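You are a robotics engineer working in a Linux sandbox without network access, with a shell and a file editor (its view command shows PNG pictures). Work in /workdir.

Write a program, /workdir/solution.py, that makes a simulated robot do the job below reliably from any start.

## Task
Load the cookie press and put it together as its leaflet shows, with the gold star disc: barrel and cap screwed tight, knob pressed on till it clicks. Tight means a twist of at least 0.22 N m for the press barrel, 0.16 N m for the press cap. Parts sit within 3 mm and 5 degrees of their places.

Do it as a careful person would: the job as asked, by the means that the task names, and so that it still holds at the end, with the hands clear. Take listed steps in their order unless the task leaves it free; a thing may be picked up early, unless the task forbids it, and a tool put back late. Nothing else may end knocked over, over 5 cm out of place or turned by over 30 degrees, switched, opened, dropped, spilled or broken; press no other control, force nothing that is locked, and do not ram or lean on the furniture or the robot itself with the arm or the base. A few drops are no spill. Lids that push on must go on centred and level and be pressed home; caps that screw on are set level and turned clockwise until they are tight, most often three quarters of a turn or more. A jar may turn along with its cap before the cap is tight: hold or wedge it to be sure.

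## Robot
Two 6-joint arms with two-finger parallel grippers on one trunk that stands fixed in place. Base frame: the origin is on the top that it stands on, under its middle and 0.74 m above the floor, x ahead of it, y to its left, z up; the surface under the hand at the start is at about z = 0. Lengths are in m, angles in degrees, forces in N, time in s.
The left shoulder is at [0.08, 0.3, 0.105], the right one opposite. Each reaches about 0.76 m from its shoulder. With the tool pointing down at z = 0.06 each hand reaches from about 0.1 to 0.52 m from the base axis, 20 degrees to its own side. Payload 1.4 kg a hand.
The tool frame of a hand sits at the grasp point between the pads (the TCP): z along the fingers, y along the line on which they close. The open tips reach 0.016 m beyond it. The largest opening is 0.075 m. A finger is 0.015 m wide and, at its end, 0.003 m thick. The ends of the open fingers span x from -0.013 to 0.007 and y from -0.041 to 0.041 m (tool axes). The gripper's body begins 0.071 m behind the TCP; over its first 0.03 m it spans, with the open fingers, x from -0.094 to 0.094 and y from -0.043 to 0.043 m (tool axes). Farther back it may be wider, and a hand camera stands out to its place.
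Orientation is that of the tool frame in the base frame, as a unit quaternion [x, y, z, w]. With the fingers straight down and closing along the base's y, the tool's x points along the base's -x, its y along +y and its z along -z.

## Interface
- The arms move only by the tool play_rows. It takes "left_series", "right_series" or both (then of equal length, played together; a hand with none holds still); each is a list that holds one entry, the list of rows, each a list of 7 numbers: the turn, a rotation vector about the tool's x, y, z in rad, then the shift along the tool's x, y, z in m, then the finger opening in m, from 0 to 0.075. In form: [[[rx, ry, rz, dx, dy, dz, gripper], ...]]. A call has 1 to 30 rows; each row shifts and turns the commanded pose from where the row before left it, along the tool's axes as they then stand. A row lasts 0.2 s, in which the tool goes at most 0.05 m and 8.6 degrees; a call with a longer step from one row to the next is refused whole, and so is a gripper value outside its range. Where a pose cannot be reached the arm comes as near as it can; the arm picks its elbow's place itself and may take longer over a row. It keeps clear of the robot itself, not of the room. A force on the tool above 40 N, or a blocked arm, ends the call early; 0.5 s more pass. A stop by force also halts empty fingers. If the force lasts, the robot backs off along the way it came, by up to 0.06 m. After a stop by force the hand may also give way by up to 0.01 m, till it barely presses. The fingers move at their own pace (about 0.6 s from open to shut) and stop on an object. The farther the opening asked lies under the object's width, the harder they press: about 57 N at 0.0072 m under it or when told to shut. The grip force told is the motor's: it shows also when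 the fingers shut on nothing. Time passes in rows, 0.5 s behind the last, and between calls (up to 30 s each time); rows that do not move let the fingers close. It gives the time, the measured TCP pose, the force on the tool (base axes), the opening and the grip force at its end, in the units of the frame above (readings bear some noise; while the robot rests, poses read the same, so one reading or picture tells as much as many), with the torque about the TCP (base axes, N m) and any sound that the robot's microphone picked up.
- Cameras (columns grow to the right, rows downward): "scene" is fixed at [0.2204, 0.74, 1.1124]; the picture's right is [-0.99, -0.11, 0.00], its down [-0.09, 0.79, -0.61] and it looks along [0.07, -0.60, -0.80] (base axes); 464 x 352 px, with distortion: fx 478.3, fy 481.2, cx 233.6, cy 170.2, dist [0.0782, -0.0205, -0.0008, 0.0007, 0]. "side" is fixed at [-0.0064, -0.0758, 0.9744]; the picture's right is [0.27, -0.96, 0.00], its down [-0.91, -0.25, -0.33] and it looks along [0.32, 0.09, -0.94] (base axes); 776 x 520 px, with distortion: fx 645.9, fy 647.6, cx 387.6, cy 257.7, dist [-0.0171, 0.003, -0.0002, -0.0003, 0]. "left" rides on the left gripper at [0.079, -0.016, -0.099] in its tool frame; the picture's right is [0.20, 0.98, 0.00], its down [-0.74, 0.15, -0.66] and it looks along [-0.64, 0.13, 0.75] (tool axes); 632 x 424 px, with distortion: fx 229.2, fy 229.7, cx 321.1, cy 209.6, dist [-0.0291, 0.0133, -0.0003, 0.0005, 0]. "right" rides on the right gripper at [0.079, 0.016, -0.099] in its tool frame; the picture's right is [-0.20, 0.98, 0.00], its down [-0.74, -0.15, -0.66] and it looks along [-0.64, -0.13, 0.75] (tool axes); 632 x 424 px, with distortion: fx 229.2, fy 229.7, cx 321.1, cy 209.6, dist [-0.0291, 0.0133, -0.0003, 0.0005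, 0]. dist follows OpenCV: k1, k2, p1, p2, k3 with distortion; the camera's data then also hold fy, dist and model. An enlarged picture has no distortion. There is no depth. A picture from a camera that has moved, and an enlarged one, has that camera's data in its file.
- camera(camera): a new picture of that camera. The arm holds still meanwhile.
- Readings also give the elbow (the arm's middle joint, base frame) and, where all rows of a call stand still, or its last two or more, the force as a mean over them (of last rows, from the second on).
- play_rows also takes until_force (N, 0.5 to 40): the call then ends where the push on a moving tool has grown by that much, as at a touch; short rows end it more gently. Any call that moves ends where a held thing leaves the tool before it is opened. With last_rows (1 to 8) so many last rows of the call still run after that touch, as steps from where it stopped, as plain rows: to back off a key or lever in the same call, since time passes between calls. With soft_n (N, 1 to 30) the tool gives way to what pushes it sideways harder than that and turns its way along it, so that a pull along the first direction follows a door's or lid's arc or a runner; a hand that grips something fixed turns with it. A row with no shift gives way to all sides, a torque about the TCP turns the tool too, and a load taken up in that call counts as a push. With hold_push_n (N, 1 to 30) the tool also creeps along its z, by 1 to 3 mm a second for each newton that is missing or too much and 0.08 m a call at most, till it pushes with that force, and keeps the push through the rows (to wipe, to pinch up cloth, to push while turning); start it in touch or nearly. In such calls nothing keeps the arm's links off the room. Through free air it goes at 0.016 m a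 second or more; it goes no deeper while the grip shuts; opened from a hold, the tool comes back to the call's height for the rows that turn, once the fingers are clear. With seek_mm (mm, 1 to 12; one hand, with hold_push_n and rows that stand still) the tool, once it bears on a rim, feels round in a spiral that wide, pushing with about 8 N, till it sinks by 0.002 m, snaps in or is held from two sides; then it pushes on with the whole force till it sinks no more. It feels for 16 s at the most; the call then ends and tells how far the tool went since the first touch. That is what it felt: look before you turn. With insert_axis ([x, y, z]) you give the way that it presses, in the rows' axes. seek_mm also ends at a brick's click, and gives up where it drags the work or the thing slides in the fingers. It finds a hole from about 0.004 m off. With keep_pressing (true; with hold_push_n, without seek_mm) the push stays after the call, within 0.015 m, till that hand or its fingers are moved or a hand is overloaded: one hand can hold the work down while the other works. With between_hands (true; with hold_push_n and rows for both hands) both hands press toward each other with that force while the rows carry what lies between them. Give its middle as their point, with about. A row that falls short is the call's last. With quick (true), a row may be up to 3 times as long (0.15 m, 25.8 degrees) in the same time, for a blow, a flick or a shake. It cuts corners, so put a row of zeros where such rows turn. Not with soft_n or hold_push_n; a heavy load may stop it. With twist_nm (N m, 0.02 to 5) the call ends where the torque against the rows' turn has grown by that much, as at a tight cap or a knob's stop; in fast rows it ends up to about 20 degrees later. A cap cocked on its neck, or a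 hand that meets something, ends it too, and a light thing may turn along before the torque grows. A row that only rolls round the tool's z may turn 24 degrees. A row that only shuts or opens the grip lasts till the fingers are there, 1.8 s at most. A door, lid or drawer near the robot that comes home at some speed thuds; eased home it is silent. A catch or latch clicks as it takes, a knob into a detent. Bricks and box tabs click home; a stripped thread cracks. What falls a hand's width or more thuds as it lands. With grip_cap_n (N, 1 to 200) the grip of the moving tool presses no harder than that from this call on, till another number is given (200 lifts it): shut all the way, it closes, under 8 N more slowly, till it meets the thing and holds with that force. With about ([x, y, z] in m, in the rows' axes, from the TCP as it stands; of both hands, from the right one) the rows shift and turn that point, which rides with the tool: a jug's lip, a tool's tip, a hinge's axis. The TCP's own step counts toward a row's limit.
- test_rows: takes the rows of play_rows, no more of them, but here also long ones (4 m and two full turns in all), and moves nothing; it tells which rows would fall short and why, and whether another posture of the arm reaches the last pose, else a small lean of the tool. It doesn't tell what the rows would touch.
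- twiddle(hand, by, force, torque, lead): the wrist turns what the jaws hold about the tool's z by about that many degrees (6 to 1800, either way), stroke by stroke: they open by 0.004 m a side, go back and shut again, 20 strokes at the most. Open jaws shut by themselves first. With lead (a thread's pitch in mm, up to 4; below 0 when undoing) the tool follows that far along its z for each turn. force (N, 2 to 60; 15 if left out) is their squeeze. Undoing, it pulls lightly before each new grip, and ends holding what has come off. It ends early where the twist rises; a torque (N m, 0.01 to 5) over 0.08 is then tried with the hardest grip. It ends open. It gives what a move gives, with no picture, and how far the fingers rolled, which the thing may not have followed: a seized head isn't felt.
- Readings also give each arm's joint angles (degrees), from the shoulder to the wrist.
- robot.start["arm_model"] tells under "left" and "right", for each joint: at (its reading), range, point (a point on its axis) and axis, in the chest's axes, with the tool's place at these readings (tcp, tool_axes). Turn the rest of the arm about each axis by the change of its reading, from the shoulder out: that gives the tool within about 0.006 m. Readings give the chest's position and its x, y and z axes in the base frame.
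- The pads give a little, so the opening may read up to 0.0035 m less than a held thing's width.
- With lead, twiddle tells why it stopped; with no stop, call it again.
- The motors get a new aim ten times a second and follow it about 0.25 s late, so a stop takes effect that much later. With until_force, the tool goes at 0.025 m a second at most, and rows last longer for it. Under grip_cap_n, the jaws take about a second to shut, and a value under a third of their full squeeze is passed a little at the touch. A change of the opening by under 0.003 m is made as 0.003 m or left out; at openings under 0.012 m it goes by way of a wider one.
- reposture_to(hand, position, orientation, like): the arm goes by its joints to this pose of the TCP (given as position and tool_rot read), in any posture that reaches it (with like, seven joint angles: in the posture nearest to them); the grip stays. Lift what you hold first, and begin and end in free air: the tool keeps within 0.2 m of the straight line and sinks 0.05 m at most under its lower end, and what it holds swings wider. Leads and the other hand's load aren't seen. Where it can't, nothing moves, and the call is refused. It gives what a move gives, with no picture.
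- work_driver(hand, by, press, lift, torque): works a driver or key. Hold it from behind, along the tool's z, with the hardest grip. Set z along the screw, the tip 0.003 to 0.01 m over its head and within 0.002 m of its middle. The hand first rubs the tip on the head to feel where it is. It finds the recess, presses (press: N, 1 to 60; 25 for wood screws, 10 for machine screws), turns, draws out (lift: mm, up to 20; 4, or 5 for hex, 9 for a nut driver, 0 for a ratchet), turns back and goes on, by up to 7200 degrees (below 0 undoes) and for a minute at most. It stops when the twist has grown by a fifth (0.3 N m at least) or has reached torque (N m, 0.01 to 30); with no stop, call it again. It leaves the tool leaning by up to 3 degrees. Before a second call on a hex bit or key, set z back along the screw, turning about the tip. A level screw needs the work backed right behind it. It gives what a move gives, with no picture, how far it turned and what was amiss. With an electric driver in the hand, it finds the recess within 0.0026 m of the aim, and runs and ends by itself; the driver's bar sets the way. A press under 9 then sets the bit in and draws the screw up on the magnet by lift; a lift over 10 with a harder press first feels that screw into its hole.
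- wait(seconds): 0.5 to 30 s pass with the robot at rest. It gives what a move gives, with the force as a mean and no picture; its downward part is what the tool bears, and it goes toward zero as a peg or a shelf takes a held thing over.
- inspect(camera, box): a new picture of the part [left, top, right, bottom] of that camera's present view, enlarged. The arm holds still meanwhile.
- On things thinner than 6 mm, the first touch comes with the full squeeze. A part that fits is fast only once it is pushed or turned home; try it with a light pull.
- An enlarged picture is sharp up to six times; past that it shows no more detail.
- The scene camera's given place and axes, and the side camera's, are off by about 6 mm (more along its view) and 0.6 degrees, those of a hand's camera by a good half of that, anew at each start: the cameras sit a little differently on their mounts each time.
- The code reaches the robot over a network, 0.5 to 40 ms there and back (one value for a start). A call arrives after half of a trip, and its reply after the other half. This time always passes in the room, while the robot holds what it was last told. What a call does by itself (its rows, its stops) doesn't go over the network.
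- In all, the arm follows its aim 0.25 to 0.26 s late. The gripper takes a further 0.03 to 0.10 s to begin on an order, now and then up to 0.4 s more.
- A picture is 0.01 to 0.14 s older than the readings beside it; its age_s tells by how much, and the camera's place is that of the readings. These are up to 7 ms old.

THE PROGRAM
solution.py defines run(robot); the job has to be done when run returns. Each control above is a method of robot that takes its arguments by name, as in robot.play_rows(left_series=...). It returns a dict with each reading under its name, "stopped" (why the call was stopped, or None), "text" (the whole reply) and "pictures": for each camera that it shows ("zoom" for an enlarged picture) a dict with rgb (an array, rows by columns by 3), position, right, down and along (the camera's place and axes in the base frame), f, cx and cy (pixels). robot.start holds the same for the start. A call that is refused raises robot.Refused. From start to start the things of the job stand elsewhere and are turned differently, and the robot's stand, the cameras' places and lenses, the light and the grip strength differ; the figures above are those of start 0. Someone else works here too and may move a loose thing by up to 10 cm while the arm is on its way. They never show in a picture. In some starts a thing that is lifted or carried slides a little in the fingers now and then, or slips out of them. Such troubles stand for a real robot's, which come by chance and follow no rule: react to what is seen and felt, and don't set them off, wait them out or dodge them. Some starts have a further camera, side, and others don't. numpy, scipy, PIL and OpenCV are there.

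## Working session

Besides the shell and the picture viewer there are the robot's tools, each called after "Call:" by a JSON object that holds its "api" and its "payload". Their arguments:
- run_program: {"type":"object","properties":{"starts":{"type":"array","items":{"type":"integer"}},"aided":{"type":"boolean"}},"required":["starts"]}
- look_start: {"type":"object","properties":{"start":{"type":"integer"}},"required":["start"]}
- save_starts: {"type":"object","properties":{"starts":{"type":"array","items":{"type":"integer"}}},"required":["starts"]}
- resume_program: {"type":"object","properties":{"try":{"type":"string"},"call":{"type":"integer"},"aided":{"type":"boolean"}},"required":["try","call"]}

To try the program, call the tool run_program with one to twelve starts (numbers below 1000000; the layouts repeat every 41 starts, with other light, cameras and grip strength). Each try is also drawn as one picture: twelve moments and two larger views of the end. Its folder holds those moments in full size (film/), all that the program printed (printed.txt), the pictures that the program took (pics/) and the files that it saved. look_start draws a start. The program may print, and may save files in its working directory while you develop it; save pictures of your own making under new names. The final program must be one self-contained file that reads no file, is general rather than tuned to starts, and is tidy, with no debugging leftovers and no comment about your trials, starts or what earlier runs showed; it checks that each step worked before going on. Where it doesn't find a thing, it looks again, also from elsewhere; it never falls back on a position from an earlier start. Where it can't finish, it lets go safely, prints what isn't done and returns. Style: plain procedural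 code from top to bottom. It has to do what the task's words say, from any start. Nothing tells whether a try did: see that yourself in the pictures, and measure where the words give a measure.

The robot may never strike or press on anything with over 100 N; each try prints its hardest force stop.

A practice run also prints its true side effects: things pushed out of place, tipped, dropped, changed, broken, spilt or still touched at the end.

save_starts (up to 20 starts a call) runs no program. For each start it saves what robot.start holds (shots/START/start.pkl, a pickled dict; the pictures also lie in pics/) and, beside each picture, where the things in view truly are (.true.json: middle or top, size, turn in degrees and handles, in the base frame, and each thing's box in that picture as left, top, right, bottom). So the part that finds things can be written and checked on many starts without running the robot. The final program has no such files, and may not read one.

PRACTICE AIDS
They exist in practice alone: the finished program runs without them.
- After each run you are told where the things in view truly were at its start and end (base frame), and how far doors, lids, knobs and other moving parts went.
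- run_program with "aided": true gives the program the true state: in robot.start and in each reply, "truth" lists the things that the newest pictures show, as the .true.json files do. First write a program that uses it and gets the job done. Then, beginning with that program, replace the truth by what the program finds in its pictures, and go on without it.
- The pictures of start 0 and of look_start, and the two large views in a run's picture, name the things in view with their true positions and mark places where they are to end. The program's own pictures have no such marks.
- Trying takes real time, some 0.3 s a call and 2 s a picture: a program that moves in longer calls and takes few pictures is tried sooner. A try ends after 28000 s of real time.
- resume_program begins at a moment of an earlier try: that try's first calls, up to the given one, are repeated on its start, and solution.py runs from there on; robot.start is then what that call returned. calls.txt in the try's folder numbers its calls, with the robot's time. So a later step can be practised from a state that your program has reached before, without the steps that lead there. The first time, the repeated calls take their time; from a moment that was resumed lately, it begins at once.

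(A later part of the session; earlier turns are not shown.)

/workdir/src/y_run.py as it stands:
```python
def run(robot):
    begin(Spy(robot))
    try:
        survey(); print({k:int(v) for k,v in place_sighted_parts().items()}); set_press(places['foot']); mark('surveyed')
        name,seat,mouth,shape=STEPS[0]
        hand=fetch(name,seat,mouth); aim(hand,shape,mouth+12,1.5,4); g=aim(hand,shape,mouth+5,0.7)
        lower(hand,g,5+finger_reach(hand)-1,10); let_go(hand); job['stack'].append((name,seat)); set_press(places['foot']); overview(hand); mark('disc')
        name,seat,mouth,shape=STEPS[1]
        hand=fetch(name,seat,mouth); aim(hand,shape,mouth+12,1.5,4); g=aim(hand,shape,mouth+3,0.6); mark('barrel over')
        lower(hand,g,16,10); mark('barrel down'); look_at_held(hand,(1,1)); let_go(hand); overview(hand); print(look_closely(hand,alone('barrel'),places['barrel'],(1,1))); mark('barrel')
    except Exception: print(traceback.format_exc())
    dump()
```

```bash
cd /workdir && ls && cat mk.sh && wc -l src/* && cat src/a_arm.py
```

```text
__pycache__
a3.py
a4.py
cal1.py
cal2.py
cal3.py
cal4.py
cover.py
e1.py
e2.py
e3.py
e4.py
e5.py
e6.py
emap.py
fing.py
fing2.py
fit0.py
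lib0.py
mk.sh
mont.py
my
off.py
pics
runs
shape1.py
shape2.py
shots
solution.py
src
start0
t1.py
t10.py
t11.py
t12.py
t13.py
t14.py
t15.py
t2.py
t3.py
t4.py
t5.py
t6.py
t7.py
t8.py
t9.py
tab.py
tab2.py
truth.pkl
cat src/[a-w]_*.py src/x_dev.py ${1:-src/y_run.py} > solution.py; python3 -m py_compile solution.py
  243 src/a_arm.py
  313 src/b_sight.py
  256 src/c_find.py
  218 src/d_plan.py
  227 src/e_act.py
  145 src/f_build.py
   39 src/x_dev.py
   12 src/y_run.py
 1453 total
"""Load the cookie press and put it together.

Lengths are in mm and angles in degrees; a pose is a 4x4 matrix. A part's pose has its origin in
the middle of the face that ends up lowest, and its z along the part's axis.
"""
from functools import lru_cache

import cv2
import numpy as np
from numpy.linalg import inv, norm
from scipy.optimize import least_squares
from scipy.sparse.csgraph import dijkstra
from scipy.spatial.transform import Rotation

X, Y, Z = np.eye(3)
HANDS = ("right", "left")
SIDE = {"right": -1, "left": 1}

job = {}      # the robot, its last reply, the leaflet, and what has been seen and fitted so far
arms = {}     # for each hand: joints, finger gap, arm error, camera mount and what it holds
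places = {}   # the last known pose of each loose part


class Trouble(Exception):
    """A step did not work out."""


# ---------------------------------------------------------------- geometry

def unit(v):
    return v / (norm(v, axis=-1, keepdims=True) + 1e-12)


def sin(degrees):
    return np.sin(np.radians(degrees))


def cos(degrees):
    return np.cos(np.radians(degrees))


def atan(y, x):
    return np.degrees(np.arctan2(y, x))


def angle_between(a, b):
    return atan(norm(np.cross(a, b), axis=-1), np.sum(a * b, axis=-1))


def shift(offset):
    offset = np.asarray(offset, float)
    pose = np.tile(np.eye(4), offset.shape[:-1] + (1, 1))
    pose[..., :3, 3] = offset
    return pose


def spin(axis, degrees=1.0):
    """The turn about an axis; without an angle, the axis is a rotation vector."""
    vector = np.asarray(axis, float) * np.radians(degrees)[..., None]
    pose = shift(0 * vector)
    turns = Rotation.from_rotvec(vector.reshape(-1, 3)).as_matrix()
    pose[..., :3, :3] = turns.reshape(vector.shape + (3,))
    return pose


def turn_of(pose):
    return Rotation.from_matrix(pose[..., :3, :3]).as_rotvec(degrees=True)


def swing(a, b):
    """The shortest turn that takes direction a to direction b."""
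    return spin(unit(np.cross(a, b) + 1e-9 * X), angle_between(a, b))


def apply(pose, points):
    return points @ np.swapaxes(pose[..., :3, :3], -1, -2) + pose[..., None, :3, 3]


def origin(pose, height=0.0):
    return pose[..., :3, 3] + height * pose[..., :3, 2]


def axis_of(pose):
    return pose[..., :3, 2]


# ---------------------------------------------------------------- the arms

UPPER_ARM, FOREARM, FOREARM_BEND, WRIST_LINK = 264.0, 252.3, 13.76, 74.0
TOOL = np.array([44.0, 0.0, 166.3])
LOWEST = np.array([-148.0, -88.0, 2.0, -88.0, -88.0, -118.0])
HIGHEST = np.array([148.0, 118.0, 175.0, 88.0, 88.0, 118.0])
STIFFNESS = np.radians([80.0, 80.0, 80.0, 10.0, 10.0, 10.0])  # N m for each degree
# An arm's error: six joint offsets, the lean of its base about x and y, and a shift.
USUAL_ERROR = np.array([0.0, 0.45, 0.4, 0.0, 0.0, 0.0, 0.0, -1.0, 0.0, 0.0, 3.0])
ERROR_SPREAD = np.array([0.5, 0.4, 0.5, 3.0, 1.5, 1.5, 0.2, 0.3, 3.0, 3.0, 3.0])
MOUNT = {"left": shift([79.0, -16.0, -99.0]) @ spin([-34.37, -27.95, 74.70]),
         "right": shift([79.0, 16.0, -99.0]) @ spin([-29.50, -36.26, 96.80])}


def base_of(hand):
    return np.array([60.0, 300.0 * SIDE[hand], 105.0])


def links(hand, joints):
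    """The poses of upper arm, forearm, wrist link and tool, as the joints read."""
    q = np.moveaxis(np.asarray(joints, float), -1, 0)
    upper = shift(base_of(hand)) @ spin(Z, q[0]) @ shift(20 * X) @ spin(Y, q[1])
    fore = upper @ shift(UPPER_ARM * Z) @ spin(Y, q[2] - FOREARM_BEND)
    wrist = fore @ shift(FOREARM * Z) @ spin(Y, q[3] + FOREARM_BEND)
    tool = wrist @ shift(WRIST_LINK * Z) @ spin(X, q[4]) @ spin(Z, q[5]) @ shift(TOOL)
    return upper, fore, wrist, tool


def solve_joints(hand, tool):
    """The joints at which the tool reads this pose; NaN out of reach."""
    centre = origin(tool @ shift(-TOOL)) - base_of(hand)
    yaw = atan(centre[..., 1], centre[..., 0])
    along = axis_of(spin(Z, -yaw) @ tool)
    pitch = atan(along[..., 0], along[..., 2]) % 360
    side = -atan(along[..., 1], np.hypot(along[..., 0], along[..., 2]))
    rest = spin(X, -side) @ spin(Y, -pitch) @ spin(Z, -yaw) @ tool
    out = norm(centre[..., :2], axis=-1) - 20 - WRIST_LINK * sin(pitch)
    up = centre[..., 2] - WRIST_LINK * cos(pitch)
    fold = (out ** 2 + up ** 2 - UPPER_ARM ** 2 - FOREARM ** 2) / (2 * UPPER_ARM * FOREARM)
    bend = np.degrees(np.arccos(np.where(abs(fold) < 1, fold, np.nan)))
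    shoulder = atan(out, up) - atan(FOREARM * sin(bend), UPPER_ARM + FOREARM * fold)
    elbow = bend + FOREARM_BEND
    roll = atan(rest[..., 1, 0], rest[..., 0, 0])
    return np.stack([yaw, shoulder, elbow, pitch - shoulder - elbow, side, roll], axis=-1)


def joint_room(joints):
    """How far the nearest joint is from its limit."""
    return np.nan_to_num(np.minimum(joints - LOWEST, HIGHEST - joints), nan=-99).min(axis=-1)


def joint_error(joints, error):
    """The joints' offsets, and the sag of the wrist under the gripper's weight."""
    sag = np.zeros(np.shape(joints))
    sag[..., 3] = 0.95 * sin(joints[..., 1:4].sum(axis=-1))
    sag[..., 4] = -0.84 * sin(joints[..., 4])
    return error[:6] + sag


def base_error(hand, error):
    """The arm is zeroed in its rest pose, so there only the error's shift remains."""
    rest = shift([400.0, 300.0 * SIDE[hand], 120.0]) @ spin(Y, 180)
    joints = solve_joints(hand, rest)
    lean = spin([error[6], error[7], 0.0])
    reached = lean @ links(hand, joints + joint_error(joints, error))[3]
    return shift(origin(rest) - origin(reached) + error[8:]) @ lean


def true_links(hand, joints, error=None):
    error = arms[hand]["error"] if error is None else error
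    base = base_error(hand, error)
    return [base @ link for link in links(hand, joints + joint_error(joints, error))]


def tool_pose(hand):
    """Where the tool truly is."""
    return true_links(hand, arms[hand]["joints"])[3]


def joints_for(hand, tool):
    """The joint readings at which the tool truly has this pose."""
    error = arms[hand]["error"]
    joints = solve_joints(hand, inv(base_error(hand, error)) @ tool)
    return joints - joint_error(joints - error[:6], error)


def take_readings(reply):
    job["reply"] = reply
    for hand in HANDS:
        tool = shift(1000 * np.array(reply[hand + "_position"]))
        tool[:3, :3] = Rotation.from_quat(reply[hand + "_tool_rot"]).as_matrix()
        arms[hand]["joints"] = solve_joints(hand, tool)
        arms[hand]["gap"] = 1000 * reply[hand + "_finger_gap"]
    return reply


def play(hand, rows, **options):
    """Play rows; after a stop, or short of a row, the robot goes on from where it is."""
    for first in range(0, len(rows), 30):
        series = [[row + [arms[hand]["opening"] / 1000] for row in rows[first:first + 30]]]
        reply = take_readings(job["robot"].play_rows(**{hand + "_series": series}, **options))
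        if reply["stopped"] or "out of reach" in reply["text"]:
            arms[hand]["command"] = arms[hand]["joints"]
            return reply["stopped"] or "out of reach"
    return None


def drive(hand, path, step, **options):
    """Lead the command through these postures, evenly in joint space; what stopped it, or None."""
    rows = []
    for start, end in zip([arms[hand]["command"], *path], path):
        count = 1
        while True:
            poses = links(hand, np.linspace(start, end, count + 1))[3]
            moves = inv(poses[:-1]) @ poses[1:]
            excess = max(norm(origin(moves), axis=1).max() / step, norm(turn_of(moves), axis=1).max() / 8)
            if excess <= 1:
                break
            count = max(count + 1, int(count * excess))
        rows += np.c_[np.radians(turn_of(moves)), origin(moves) / 1000].tolist()
    arms[hand]["command"] = path[-1]
    return play(hand, rows, **options)


def set_fingers(hand, opening, force=200):
    arms[hand]["opening"] = float(np.clip(opening, 0, 75))
    play(hand, [[0.0] * 6], grip_cap_n=force)
    play(hand, [[0.0] * 6] * 2)


def levers(hand, joints, point):
    """Each joint's torque for a unit force (N) and a unit torque (N m) at a point of the tool."""
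    tool = true_links(hand, joints)[3]
    nudges = true_links(hand, joints + 0.01 * np.eye(6))[3] @ inv(tool)
    return np.c_[(apply(nudges, point[None])[:, 0] - point) / 1000, np.radians(turn_of(nudges))] / np.radians(0.01)


def pushing(hand, joints, point, force):
    """The command that makes the soft joints push with this force while they stand at these angles."""
    return joints + levers(hand, joints, point)[:, :3] @ force / STIFFNESS


def load_at(hand, point):
    """The force and torque that the tool exerts, from how far the joints trail their command."""
    joints = arms[hand]["joints"]
    likely = np.array([4.0, 4.0, 20.0, 0.15, 0.15, 1.0])
    slopes = levers(hand, joints, point) * likely / STIFFNESS[:, None]
    trail = arms[hand]["command"] - joints
    return likely * np.linalg.solve(slopes.T @ slopes + 0.1 * np.eye(6), slopes.T @ trail)


def relax(hand):
    """Take any push off the joints, so that the hand doesn't spring on when it lets go."""
    for _ in range(4):
        if abs(arms[hand]["command"] - arms[hand]["joints"]).max() < 0.6:
            break
        drive(hand, [arms[hand]["joints"]], 8)
```

```bash
cd /workdir && cat src/b_sight.py
```

```text
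# ---------------------------------------------------------------- the parts

# Sections through the round parts: radius, height, and whether that corner shows as an edge.
DISC = [(0, 0, 0), (22.8, 0, 1), (22.8, 4, 1), (0, 4, 0)]
DOUGH = [(0, 0, 0), (17.6, 0, 1), (19.5, 2, 1), (19.5, 22, 1), (17.6, 24, 1), (0, 24, 0)]
SECTIONS = {
    "foot": [(36, 0, 0), (40, 0, 1), (40, 2.9, 0), (41, 2.9, 1), (41, 7, 1), (29.8, 21.5, 0),
             (29.45, 34, 1), (25.95, 34, 1), (24.6, 32.6, 1), (24.6, 20, 1), (18.9, 20, 1),
             (18.9, 15.8, 1)],
    "gold disc": DISC, "silver disc": DISC, "black disc": DISC,
    "barrel": [(20.7, 0, 1), (23.8, 0, 1), (23.8, 11.3, 1), (26.5, 11.5, 1), (26.5, 22, 1),
               (23.5, 22, 1), (23.5, 93, 0), (23.8, 93, 1), (23.8, 105, 1), (22, 105, 1),
               (20.7, 103.7, 1), (20.7, 93, 1), (23.4, 93, 0), (23.4, 11.3, 0), (20.7, 11.3, 1)],
    "brown dough": DOUGH, "cream dough": DOUGH, "pink dough": DOUGH,
    "plunger": [(0, 0, 0), (20, 0, 1), (20, 10.2, 1), (5.5, 10.2, 1), (5.5, 72, 1),
                (3.75, 72, 0), (3.75, 83, 1), (0, 83, 0)],
    "cap": [(24, 0, 1), (27.8, 0, 0), (28.45, 0.6, 1), (28.45, 15.2, 1), (27.8, 16, 1),
            (7.6, 16, 1), (6.06, 14.5, 1), (6.06, 11.8, 1), (24, 11.8, 0)],
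    "collar": [(7.6, 0, 1), (12.3, 0, 1), (13, 0.7, 1), (13, 13.3, 1), (12.3, 14, 1),
               (7.6, 14, 1), (6.1, 12.5, 1), (6.1, 1.5, 1)],
    "knob": [(4.1, 0, 1), (11, 0, 1), (11, 10.7, 1), (19, 15.5, 1), (19, 25, 1), (15, 28, 0),
             (8, 29.5, 0), (0, 30, 0), (0, 12, 0), (4.1, 12, 0)],
    "mouth": [(20.7, 0, 1), (23.8, 0, 1), (23.8, 12, 1), (22, 12, 1), (20.7, 10.7, 1)],
    "rod": [(0, 0, 0), (5.5, 0, 0), (5.5, 20, 1), (3.75, 20, 0), (3.75, 31, 1), (0, 31, 0)],
}
RADIUS = {name: max(r for r, z, edge in corners) for name, corners in SECTIONS.items()}
LENGTH = {name: max(z for r, z, edge in corners) for name, corners in SECTIONS.items()}

# The edges of a finger that the hand's camera sees, in the tool frame with y from the pad.
FINGER = np.array([(7.2, 21.9, -49.4), (7.4, 6.4, -12.8), (6.9, 1.9, 14.3), (6.2, -0.6, 14.6),
                   (-5.5, -0.8, 13.3), (-45.7, 1.4, -31.0)])


def alone(name):
    """A shape lists parts on one axis, each with the height at which it begins."""
    return ((name, 0.0),)


def extent(shape):
    """The lowest and the highest point of a shape on its axis, and its radius."""
    return (min(height for name, height in shape),
            max(height + LENGTH[name] for name, height in shape),
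            max(RADIUS[name] for name, height in shape))


def lowest_point(name, poses):
    corners = np.array(SECTIONS[name])
    upward = axis_of(poses)[..., 2:]
    drop = corners[:, 1] * upward - corners[:, 0] * np.sqrt(np.maximum(1 - upward ** 2, 0))
    return origin(poses)[..., 2] + drop.min(axis=-1)


@lru_cache(maxsize=50)
def solid_of(shape):
    """The inside of a shape, as a map over height and radius in quarters of a mm."""
    solid = np.zeros((1000, 200), np.uint8)
    for name, height in shape:
        corners = np.array(SECTIONS[name])[:, :2] + [0, height + 2]
        cv2.fillPoly(solid, [np.int32(corners * 64)], 1, shift=4)
    return cv2.erode(solid, np.ones((3, 3), np.uint8)) > 0


@lru_cache(maxsize=3000)
def contour(shape, out, up, step):
    """Points on a shape's rims and sides as seen from (out, 0, up): place, direction, visible."""
    samples = []
    for name, height in shape:
        corners = np.array(SECTIONS[name], float) + [0, height, 0]
        for (r, z, edge), (dr, dz, _) in zip(corners, np.roll(corners, -1, axis=0) - corners):
            count = max(8, int(2 * np.pi * r / step)) if edge else 0
            for turn in (np.arange(count) + 0.5) * 360 / max(count, 1):
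                samples.append((r, z, turn, 0, 1, 0, 1))
            if dz > 0.5 and r > 0:
                graze = (dz * r + dr * (up - z)) / (dz * max(out, 1e-3))
                turn = np.degrees(np.arccos(np.clip(graze, -1, 1)))
                count = max(1, int(np.hypot(dr, dz) / step))
                samples += [(r + share * dr, z + share * dz, sign * turn, dr, 0, dz, abs(graze) < 1)
                            for share in (np.arange(count) + 0.5) / count for sign in (1, -1)]
    r, z, turn, dr, around, dz, visible = np.array(samples).T
    c, s = cos(turn), sin(turn)
    points = np.c_[r * c, r * s, z]
    directions = unit(np.c_[dr * c - around * s, dr * s + around * c, dz])
    steps = np.r_[np.arange(0.7, 10, 0.7), np.arange(10, 110, 1.5)]
    rays = points[:, None] + unit([out, 0, up] - points)[:, None] * steps[:, None]
    row = np.clip(4 * rays[..., 2] + 8.5, 0, 999).astype(int)
    column = np.clip(4 * norm(rays[..., :2], axis=-1) + 0.5, 0, 199).astype(int)
    return points, directions, (visible > 0) & ~solid_of(shape)[row, column].any(axis=1)


def facing(poses, eye):
    """The same poses, rolled about their axes so that x points to the eye's side."""
    seen = origin(inv(poses) @ eye)
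    return poses @ spin(Z, atan(seen[..., 1], seen[..., 0])), norm(seen[..., :2], axis=-1), seen[..., 2]


# ---------------------------------------------------------------- pictures

WHOLE_VIEW = (0, 0, 632, 424)
FOCAL, CENTRE = 229.0, np.array([321.0, 210.0])
DIRECTIONS = 12


def eye_pose(hand):
    return tool_pose(hand) @ arms[hand]["mount"]


def project(picture, points):
    seen = apply(inv(picture["eye"]), points)
    return picture["centre"] + picture["focal"] * seen[..., :2] / np.maximum(seen[..., 2:], 1)


def pixel_values(image, pixels, outside):
    column, row = np.moveaxis(np.rint(pixels).astype(int), -1, 0)
    inside = (column >= 0) & (row >= 0) & (column < image.shape[1]) & (row < image.shape[0])
    return np.where(inside, image[row * inside, column * inside], outside)


def cover(picture, points):
    """Mark what lies behind the hull of these points as hidden."""
    hull = cv2.convexHull(np.int32(np.clip(project(picture, points), -9999, 9999)))
    cv2.fillConvexPoly(picture["open"], hull, 0)
    cv2.polylines(picture["open"], [hull], True, 0, int(picture["focal"] / 100) + 2)


def take_picture(hand, box=WHOLE_VIEW):
    shot = job["robot"].inspect(camera=hand, box=[int(side) for side in box])["pictures"]["zoom"]
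    rgb = np.float32(shot["rgb"])
    picture = {"hand": hand, "rgb": rgb, "tone": np.sqrt(rgb + 8), "eye": eye_pose(hand),
               "focal": shot["f"], "centre": np.array([shot["cx"], shot["cy"]]),
               "open": np.ones(rgb.shape[:2], np.uint8)}
    tool, half = tool_pose(hand), arms[hand]["gap"] / 2
    for side in (1, -1):
        for piece in ([*FINGER[1:5], (7.4, 0, -13), (-30, 6, -13), (-30, 0, -13)],
                      [*FINGER[:2], (7.4, 0, -13), (7, 0, -58), (-30, 6, -13), (-30, 0, -13),
                       (-94, 0, -58), (-94, 20, -58)]):
            cover(picture, apply(tool, (np.array(piece) + half * Y) * [1, side, 1]))
    cover(picture, apply(tool, np.array([(x, y, z) for x in (2, -94) for y in (-44, 44)
                                         for z in (-66, -90)])))
    return picture


def close_up(hand, point, radius):
    """An enlarged picture of a ball about this point, or None where that is out of view."""
    seen = apply(inv(eye_pose(hand)), point[None])[0]
    middle = CENTRE + FOCAL * seen[:2] / max(seen[2], 1)
    if np.any(middle < 0) or np.any(middle > WHOLE_VIEW[2:]):
        return None
    half = max(FOCAL * radius * norm(seen) / seen[2] ** 2, 32)
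    return take_picture(hand, np.clip(np.r_[middle - half, middle + half], 0, WHOLE_VIEW[2:] * 2))


def edge_distances(picture):
    """For each direction, a map of the distance to the nearest edge that runs that way."""
    if "distances" not in picture:
        tone = cv2.GaussianBlur(picture["tone"], (0, 0), 0.8 + picture["focal"] / 2000)
        slope = cv2.Sobel(tone, -1, 1, 0) + 1j * cv2.Sobel(tone, -1, 0, 1)
        slope = 100 * np.sqrt((slope ** 2).sum(axis=2))
        faint = max(40, 2.5 * np.median(abs(slope)))
        edges = cv2.Canny(np.int16(slope.real), np.int16(slope.imag), faint, 1.6 * faint,
                          L2gradient=True) > 0
        way = (np.angle(slope) / np.pi + 0.5) * DIRECTIONS
        maps = []
        for k in range(DIRECTIONS):
            along = abs((way - k + DIRECTIONS / 2) % DIRECTIONS - DIRECTIONS / 2) < 1.3
            maps.append(cv2.distanceTransform(np.uint8(~(edges & along)), cv2.DIST_L2, 3))
        picture["distances"] = np.where(picture["open"] > 0, np.minimum(maps, 999), np.nan)
    return picture["distances"]


def edge_support(picture, points, directions, width):
    """How well the picture bears out an edge at each point: 0 to 1, NaN where it is hidden."""
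    maps = edge_distances(picture)
    pixels = project(picture, points)
    step = project(picture, points + 0.5 * directions) - pixels
    way = np.rint(np.arctan2(step[..., 1], step[..., 0]) / np.pi * DIRECTIONS).astype(int)
    column, row = np.moveaxis(np.rint(pixels).astype(int), -1, 0)
    inside = (column >= 0) & (row >= 0) & (column < maps.shape[2]) & (row < maps.shape[1])
    distance = np.where(inside, maps[way % DIRECTIONS, row * inside, column * inside], np.nan)
    return 1 / (1 + (distance / width) ** 2)


def rate_poses(picture, shape, poses, width, step):
    """The share of a shape's contour that shows in the picture, for many poses at once."""
    low, high, radius = extent(shape)
    middle = (low + high) / 2
    poses, out, up = facing(poses, picture["eye"])
    away = 1.3 ** round(np.log(np.median(np.hypot(out, up - middle))) / np.log(1.3))
    rises, which = np.unique(4 * np.rint(atan(up - middle, out) / 4), return_inverse=True)
    ratings = np.zeros(len(poses))
    for k, rise in enumerate(rises):
        points, directions, visible = contour(shape, away * cos(rise), middle + away * sin(rise), step)
        group = poses[which == k]
        support = edge_support(picture, apply(group, points[visible]),
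                               directions[visible] @ np.swapaxes(group[:, :3, :3], 1, 2), width)
        ratings[which == k] = np.nan_to_num(support, nan=0.35).mean(axis=1)
    return ratings


def scatter(poses, pivot, count, distance, angle):
    """Random poses about these, turned about the point at the pivot's height on their axes."""
    poses = np.repeat(poses.reshape(-1, 4, 4), count, axis=0)
    noise = job["random"].normal(size=(2, len(poses), 3))
    noise[:, ::count] = 0
    return (shift(noise[0] * distance) @ poses @ shift(pivot * Z) @ spin(noise[1] * angle)
            @ shift(-pivot * Z))


def edge_equations(picture, points, directions, pivot, width):
    """Normal equations for the shift and turn that bring these edges onto the picture's."""
    pixels = project(picture, points)
    along = unit(project(picture, points + 0.1 * directions) - pixels)
    across = np.c_[-along[:, 1], along[:, 0]]
    blur = round(max(0.9, width / 4), 1)
    if blur not in picture:
        picture[blur] = cv2.GaussianBlur(picture["tone"], (0, 0), blur)
    pace = max(0.5, blur / 2)
    reach = int((2.5 * width + 1) / pace) + 2
    offsets = pace * np.arange(-reach, reach + 1)
    tones = 0
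    for aside in (-1.5 * blur, 0, 1.5 * blur):
        grid = np.float32((pixels + aside * along)[:, None] + offsets[:, None] * across[:, None])
        tones += cv2.remap(picture[blur], grid, None, cv2.INTER_LINEAR, None, cv2.BORDER_REPLICATE)
    contrast = norm(tones[:, 2:] - tones[:, :-2], axis=2) * blur / pace / 2.4
    before, here, after = contrast[:, :-2], contrast[:, 1:-1], contrast[:, 2:]
    offsets = offsets[2:-2] + pace / 2 * (before - after) / np.minimum(before - 2 * here + after, -1e-6)
    weights = ((here > before) & (here >= after)) * here ** 2 / (here ** 2 + 0.25)
    weights = weights * np.exp(-0.5 * (offsets / width) ** 2)
    best = np.arange(len(points)), weights.argmax(axis=1)
    in_view = pixel_values(picture["open"], pixels, 0)
    weight, offset = weights[best] * in_view, offsets[best] * (weights[best] > 0)
    pull = np.stack([((project(picture, points + 0.1 * way) - pixels) * across).sum(axis=1) * 10
                     for way in (X, Y, Z)], axis=1)
    slopes = np.c_[pull, np.radians(np.cross(points - pivot, pull))]
    trust = weight / max(width, 2.0) ** 2
    return (slopes.T * trust) @ slopes, slopes.T @ (trust * offset), weight.sum(), in_view.sum()


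def polish(picture, shape, pose, expected, spread, widths=(3, 2, 1.2, 1.2)):
    """Fit a shape to the picture's edges; spread tells how far it may lie from what is expected."""
    low, high, radius = extent(shape)
    middle = (low + high) / 2
    prior = np.diag(1 / np.repeat(spread, 3) ** 2)
    for width in widths:
        pose, out, up = facing(pose, picture["eye"])
        points, directions, visible = contour(shape, float(out), float(up), min(1.5, radius / 14))
        for _ in range(3):
            pivot = origin(pose, middle)
            matrix, vector, weight, in_view = edge_equations(
                picture, apply(pose, points[visible]), directions[visible] @ pose[:3, :3].T, pivot, width)
            astray = np.r_[pivot - origin(expected, middle), turn_of(swing(axis_of(expected), axis_of(pose)))]
            roll = np.r_[0, 0, 0, axis_of(pose)]
            step = np.linalg.solve(matrix + prior + 1e3 * np.outer(roll, roll), vector - prior @ astray)
            pose = shift(pivot + step[:3]) @ spin(step[3:]) @ shift(-pivot) @ pose
    return pose, weight / max(in_view, 0.6 * visible.sum())


def fit_shape(picture, shape, guesses, spread):
    """The pose near these guesses that best explains the picture, and its rating from 0 to 1."""
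    low, high, radius = extent(shape)
    middle = (low + high) / 2
    guesses = guesses.reshape(-1, 4, 4)
    scale = picture["focal"] / max(apply(inv(picture["eye"]), origin(guesses, middle))[0, 2], 30)
    size = np.hypot(radius, high - middle)
    distance, angle = spread
    poses = scatter(guesses, middle, 1500 // len(guesses), distance, angle)
    for _ in range(7):
        slack = max(distance, np.radians(angle) * size / 2)
        ratings = rate_poses(picture, shape, poses, max(1.2, slack * scale / 4), round(size / 7))
        poses = poses[np.argsort(-ratings)[:20]]
        best = poses[[0, 4, 12]]
        distance, angle = 0.6 * distance, 0.65 * angle
        poses = scatter(poses, middle, 30, distance, angle)
    if len(guesses) == 1:
        fits = [polish(picture, shape, pose, guesses[0], spread) for pose in (*best, guesses[0])]
    else:
        fits = [polish(picture, shape, pose, pose, spread) for pose in best]
    return max(fits, key=lambda fit: fit[1])


def calibrate_mount(hand):
    """Find how the camera sits on the hand from the outlines of the fingers."""
    views = []
    for opening in (75, 30, 0):
        set_fingers(hand, opening)
        picture = take_picture(hand, (160, 130, 480, 344))
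        picture["open"][:], picture["eye"] = 1, MOUNT[hand]
        points, directions = [], []
        for side in (1, -1):
            corners = (FINGER + arms[hand]["gap"] / 2 * Y) * [1, side, 1]
            for k, count in enumerate((16, 12, 2, 4 * (opening > 60), 16 * (opening > 15))):
                run = corners[k + 1] - corners[k]
                points += [corners[k] + (share + 0.5) / count * run for share in range(count)]
                directions += [unit(run)] * count
        views.append((picture, np.array(points), np.array(directions)))
    offsets = np.zeros((1, 3))
    for spread in (5, 2.5, 1.2, 0.6):
        offsets = np.repeat(offsets, 3000 // len(offsets), axis=0)
        offsets = offsets + spread * job["random"].normal(size=offsets.shape)
        support = sum(np.nansum(edge_support(picture, points - offsets[:, None], directions, 1 + spread),
                                axis=1) for picture, points, directions in views)
        offsets = offsets[np.argsort(-support)[:20]]
    prior = np.diag(1 / np.repeat([3.5, 0.3], 3) ** 2)
    pivot, astray = origin(MOUNT[hand]), np.r_[offsets[0], 0, 0, 0]
    for width in np.repeat([4, 2, 1.2], 4):
        arms[hand]["mount"] = shift(pivot + astray[:3]) @ spin(astray[3:]) @ shift(-pivot) @ MOUNT[hand]
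        matrix, vector = prior.copy(), -prior @ astray
        for picture, points, directions in views:
            picture["eye"] = arms[hand]["mount"]
            equations = edge_equations(picture, points, directions, pivot, width)
            matrix, vector = matrix + equations[0], vector - equations[1]
        astray += np.linalg.solve(matrix, vector)
```

```bash
cd /workdir && cat src/c_find.py
```

```text
# ---------------------------------------------------------------- finding things

# A paint is log(red / green), log(blue / green) and log(green), each beyond that of the table's
# wood, followed by how much each may vary.
TEAL = (-0.8, 0.28, 0.05, 0.3, 0.1, 0.5)
PAPER = (-0.16, 0.22, 0.2, 0.04, 0.06, 0.5)
# For each part: its paint, the height and radius of the painted piece, and the tilts it may rest at.
LOOKS = {
    "cap": (TEAL, 12, 28, (0, 0, 0, 15, 180)),
    "gold disc": ((0.05, -0.7, 0.1, 0.15, 0.25, 0.5), 3, 23, (0, 0, 0, 15)),
    "foot": ((-0.12, 0.19, 0.0, 0.06, 0.08, 0.6), 20, 40, (0,)),
    "collar": ((0.35, -0.25, -0.05, 0.12, 0.17, 0.4), 9, 13, (0, 0, 25, 90)),
    "pink dough": ((0.24, 0.33, -0.05, 0.07, 0.08, 0.4), 15, 20, (0, 0, 23, 90)),
    "brown dough": ((0.17, 0.09, -0.7, 0.06, 0.06, 0.3), 15, 20, (0, 0, 23, 90)),
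    "cream dough": ((-0.09, 0.02, 0.42, 0.06, 0.05, 0.25), 22, 19, (0, 0, 23, 90)),
    "barrel": ((-0.6, 0.26, -0.1, 0.22, 0.1, 0.5), 17, 16, (92, 92, 92, 84, 99, 0, 180)),
    "knob": (TEAL, 20, 18, (0, 0, 20, 62, 94, 160, 180)),
    "plunger": ((-0.16, 0.24, 0.3, 0.04, 0.06, 0.35), 9, 20, (0, 0, 20, 20, 95, 103)),
    "black disc": ((-0.14, 0.26, -0.9, 0.06, 0.09, 0.5), 3, 23, (0,)),
    "silver disc": ((-0.16, 0.24, 0.16, 0.04, 0.06, 0.45), 3, 23, (0,)),
}
# Heights at which parts stand upright until they are moved: on the table, on pegs, on the board.
STANDS_AT = {"foot": 0, "gold disc": 18, "silver disc": 18, "black disc": 18, "cap": 10, "collar": 10}
CELL = 3.0
TABLE = np.stack(np.meshgrid(np.arange(0, 640, CELL), np.arange(-680, 560, CELL), [20.0], indexing="ij"), -1)[:, :, 0]


def overview(hand):
    """A picture of the camera's whole view, with the colour of the table's wood to go by."""
    picture = take_picture(hand)
    picture["logs"] = np.log(cv2.GaussianBlur(picture["rgb"], (0, 0), 0.8) + 4)
    pixels = project(picture, TABLE[20:-25].reshape(-1, 3))
    column, row = np.rint(pixels[pixel_values(picture["open"], pixels, 0) > 0]).astype(int).T
    if len(row) > 500:
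        red, green, blue = picture["logs"][row, column].T
        arms[hand]["wood"].append(np.median([red - green, blue - green, green], axis=1))
    picture["wood"] = np.median(arms[hand]["wood"], axis=0)
    return picture


def likeness(picture, paint):
    """How well each pixel matches a paint; an overexposed channel may be brighter than it reads."""
    reddish, bluish, level = paint[:3] + picture["wood"]
    red, green, blue = np.moveaxis(picture["logs"], -1, 0)
    green = np.where(green > np.log(252), np.maximum(green, blue - bluish), green)
    red = np.where(red > np.log(252), np.maximum(red, green + reddish), red)
    misses = np.stack([red - green - reddish, blue - green - bluish, green - level], axis=-1) / paint[3:]
    return np.float32(np.exp(-0.5 * (misses ** 2).sum(axis=-1)) * picture["open"])


def painted_spots(picture, name):
    """The places on the table where a patch of this part's paint and size shows."""
    paint, height, radius, tilts = LOOKS[name]
    pixels = np.float32(project(picture, TABLE))
    from_above = cv2.remap(likeness(picture, paint), pixels, None, cv2.INTER_LINEAR)
    patch = (cv2.GaussianBlur(from_above, (0, 0), 0.6 * radius / CELL)
             - 0.8 * cv2.GaussianBlur(from_above, (0, 0), 1.3 * radius / CELL))
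    peaks = (patch == cv2.dilate(patch, np.ones((9, 9)))) & (patch > 0.02)
    peaks &= norm(TABLE - origin(picture["eye"]), axis=-1) < 520
    return TABLE[peaks][np.argsort(-patch[peaks])[:6]]


def resting_poses(picture, name, spot, count):
    """Random poses in which a part could lie with its painted piece in line with this spot."""
    paint, height, radius, tilts = LOOKS[name]
    random = job["random"]
    poses = (spin(Z, random.uniform(0, 360, count)) @ spin(Y, random.choice(tilts, count))
             @ spin(random.normal(0, 2, (count, 3))) @ shift(-height * Z))
    level = random.uniform(-3, 20 if "disc" in name else 12, count) - lowest_point(name, poses)
    ray = spot + random.normal(0, 2 + RADIUS[name] / 8, (count, 3)) * [1, 1, 0] - origin(picture["eye"])
    return shift(origin(picture["eye"]) + ray * ((level - origin(picture["eye"])[2]) / ray[:, 2])[:, None]) @ poses


def has_paint(picture, name, pose):
    """How much of the part's painted piece shows its paint."""
    paint, height, radius, tilts = LOOKS[name]
    points, directions, visible = contour(alone(name), *map(float, facing(pose, picture["eye"])[1:]), 3)
    points = points[abs(points[:, 2] - height) < (6 if name == "barrel" else 23)] - height * Z
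    points = np.vstack([share * points for share in (0.6, 0.75, 0.9)]) + height * Z
    pixels = project(picture, apply(facing(pose, picture["eye"])[0], points))
    return np.percentile(pixel_values(likeness(picture, paint), pixels, 0), 75)


def is_taken(name, pose):
    """Whether another part is known to lie there."""
    middle = origin(pose, LOOKS[name][1])
    return any(norm(origin(there, LOOKS[other][1]) - middle) < 0.7 * max(RADIUS[name], RADIUS[other]) + 8
               for other, there in places.items() if other != name)


def look_closely(hand, shape, guesses, spread):
    """Fit a shape in an enlarged picture: its pose and rating."""
    low, high, radius = extent(shape)
    guesses = guesses.reshape(-1, 4, 4)
    middles = origin(guesses, (low + high) / 2)
    size = np.hypot(radius, (high - low) / 2) + np.median(norm(middles - middles[0], axis=1))
    picture = close_up(hand, middles[0], size + 2 * spread[0] + 4)
    return (guesses[0], 0.0) if picture is None else fit_shape(picture, shape, guesses, spread)


def detect(picture, name):
    """Look for a part anywhere in an overview: the poses that bear a close look, with ratings."""
    candidates = []
    for spot in painted_spots(picture, name):
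        poses = resting_poses(picture, name, spot, 2000 if LENGTH[name] > 50 else 600)
        ratings = rate_poses(picture, alone(name), poses, 1.5, round(RADIUS[name] / 4))
        best = np.argsort(-ratings)[:30]
        shiny = name in ("foot", "barrel")
        if ratings[best[0]] > (0.36 if shiny else 0.5) and has_paint(picture, name, poses[best[0]]) > 0.2:
            candidates.append((ratings[best[0]], poses[best]))
    found = []
    for _, guesses in sorted(candidates, key=lambda candidate: -candidate[0])[:3]:
        pose, rating = look_closely(picture["hand"], alone(name), guesses, (3, 6))
        odd_tilt = min(abs(angle_between(axis_of(pose), Z) - tilt) for tilt in LOOKS[name][3])
        rating -= 0.004 * odd_tilt
        if rating > 0.5 and has_paint(picture, name, pose) > 0.3:
            found.append((pose, rating))
    return found


def is_resting(name, pose):
    """Whether a part with this pose would lie on the table, a board or a peg."""
    return -7 < lowest_point(name, pose) < (25 if "disc" in name else 17)


def find_leaflet(pictures):
    """Place the leaflet: its z runs up the face from the middle of the lower edge, x into it."""
    half = LEAFLET_WIDTH / 2
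    across = np.linspace(12 - half, half - 12, 21)
    on = np.array([(0, y, z) for y in across for z in (6, 30, 55)]
                  + [(0, y, z) for y in across[[0, -1]] for z in range(10, 70, 6)])
    off = np.array([(0, y, z) for y in across for z in (-8, -20)]
                   + [(0, y, z) for y in (-half - 20, -half - 8, half + 8, half + 20) for z in range(5, 65, 6)])
    maps = [np.where(picture["open"] > 0, cv2.dilate(likeness(picture, PAPER), np.ones((3, 3))), np.nan)
            for picture in pictures]
    guesses = job["random"].uniform((340, -320, -8), (640, 220, 8), (2500, 3))
    for spread in (10, 5, 3, 0):
        poses = shift(guesses * [1, 1, 0]) @ spin(Z, guesses[:, 2]) @ spin(Y, LEAFLET_LEAN)
        ratings = 0
        for picture, paper in zip(pictures, maps):
            for points, sign in ((on, 1), (off, -1)):
                values = pixel_values(paper, project(picture, apply(poses, points)), np.nan)
                ratings = ratings + sign * np.nansum(values - 0.3, axis=1) / len(points)
        best = np.argsort(-ratings)[:20]
        guesses = np.repeat(guesses[best], 25, axis=0)
        guesses += job["random"].normal(0, spread, guesses.shape) * [1, 1, 0.2]
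    if ratings[best[0]] > 0.25:
        job["leaflet"] = poses[best[0]]


def find_board(pictures, names):
    """Place the board that carries these parts by its upper edges."""
    carried = np.array([origin(places[name]) for name in names if name in places])
    if len(carried):
        shares = np.linspace(-0.9, 0.9, 10)
        outline = BOARD * np.array([(s, side, 1) for side in (-1, 1) for s in shares]
                                   + [(side, s, 1) for side in (-1, 1) for s in shares])
        directions = np.repeat([X, Y], 20, axis=0)
        guesses = job["random"].uniform((-70, -70, -7), (70, 70, 7), (3000, 3)) + carried.mean(axis=0) * [1, 1, 0]
        for spread in (4, 2, 1, 0):
            poses = shift(guesses * [1, 1, 0]) @ spin(Z, guesses[:, 2])
            ratings = sum(np.nansum(edge_support(picture, apply(poses, outline), directions, 1.5 + spread / 2) - 0.3, axis=1)
                          for picture in pictures)
            best = np.argsort(-ratings)[:20]
            guesses = np.repeat(guesses[best], 20, axis=0)
            guesses += job["random"].normal(0, spread, guesses.shape) * [1, 1, 0.4]
        job["boards"].append(poses[best[0]])


def without_leaflet(picture):
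    """A copy of an overview in which the leaflet, with its drawings of the parts, is hidden."""
    picture = dict(picture, open=picture["open"].copy())
    if job["leaflet"] is not None:
        face = apply(job["leaflet"], np.array([(0, y, z) for y in np.linspace(-0.5, 0.5, 15) * LEAFLET_WIDTH
                                               for z in np.linspace(15, LEAFLET_LENGTH, 8)]))
        face = face[apply(inv(picture["eye"]), face)[:, 2] > 30]
        if len(face):
            cover(picture, face)
    return picture


def sighted_poses(errors):
    """All sightings in the base frame, if the arms have these errors."""
    hands, names, joints, poses, ratings = (np.array(column) for column in zip(*job["sightings"]))
    ranges = norm(origin(poses) - origin(MOUNT["left"]) * [1, 0, 1], axis=1)
    for hand, error in zip(HANDS, errors):
        mine = hands == hand
        if mine.any():
            poses[mine] = true_links(hand, joints[mine], error)[3] @ poses[mine]
    return names, poses, ratings, (ranges / 220) ** 2


def calibration_misfit(deviations):
    """How far the sightings disagree with each other and with the heights that parts stand at."""
    names, poses, ratings, noise = sighted_poses(USUAL_ERROR + ERROR_SPREAD * deviations.reshape(2, -1))
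    misfit, shares = [], []
    for name in set(names) & set(STANDS_AT):
        mine, blur = poses[names == name], noise[names == name, None]
        one, other = np.triu_indices(len(mine), 1)
        alone_misfit = np.c_[origin(mine)[:, 2] - STANDS_AT[name], 100 * axis_of(mine)[:, :2]] / blur
        misfit += [alone_misfit, origin(mine[one] - mine[other], LENGTH[name]) / np.hypot(blur[one], blur[other])]
        shares += [1] * len(mine) + [2 / len(mine)] * len(one)
    misfit = np.vstack(misfit)
    size = (misfit ** 2).sum(axis=1) + 1e-9
    softened = misfit * np.sqrt(np.array(shares) * 9 * np.log1p(size / 9) / size)[:, None]
    return np.r_[softened.ravel(), deviations]


def calibrate_arms():
    """Fit both arms' errors to all sightings so far."""
    if any(sighting[1] in STANDS_AT for sighting in job["sightings"]):
        deviations = np.ravel([(arms[hand]["error"] - USUAL_ERROR) / ERROR_SPREAD for hand in HANDS])
        deviations = least_squares(calibration_misfit, deviations, max_nfev=25, ftol=1e-4).x
        for hand, row in zip(HANDS, deviations.reshape(2, -1)):
            arms[hand]["error"] = USUAL_ERROR + ERROR_SPREAD * row


def place_sighted_parts():
    """Give each part the pose that most of its sightings agree on; how many do, for each part."""
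    places.clear()
    counts = dict.fromkeys(LOOKS, 0)
    if job["sightings"]:
        names, poses, ratings, noise = sighted_poses([arms[hand]["error"] for hand in HANDS])
        for name in LOOKS:
            mine = [k for k in np.flatnonzero(names == name)
                    if is_resting(name, poses[k]) and not is_taken(name, poses[k])]
            if mine:
                ends = origin(poses[mine], LENGTH[name] / 2 if "dough" in name else LENGTH[name])
                agree = norm(ends[:, None] - ends, axis=2) < 12
                votes = agree @ (ratings[mine] - 0.45) + 0.1 * (ratings[mine] - 0.1 * noise[mine])
                places[name], counts[name] = poses[mine][votes.argmax()], agree[votes.argmax()].sum()
    return counts


def note_sightings(picture, names):
    hand = picture["hand"]
    for name in names:
        for pose, rating in detect(picture, name):
            job["sightings"].append((hand, name, arms[hand]["joints"], inv(tool_pose(hand)) @ pose, rating))


def survey_view(hand, overviews):
    """Take in one view: refine the arms' errors, the leaflet's place and those of the parts."""
    overviews.append(dict(overview(hand), joints=arms[hand]["joints"]))
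    if job["leaflet"] is None:
        find_leaflet(overviews[-1:])
    note_sightings(without_leaflet(overviews[-1]), STANDS_AT)
    calibrate_arms()
    for picture in overviews:
        picture["eye"] = true_links(picture["hand"], picture["joints"])[3] @ arms[picture["hand"]]["mount"]
    find_leaflet(overviews)
    counts = place_sighted_parts()
    note_sightings(without_leaflet(overviews[-1]), [name for name in LOOKS if name not in STANDS_AT and counts[name] < 3])
    place_sighted_parts()
```

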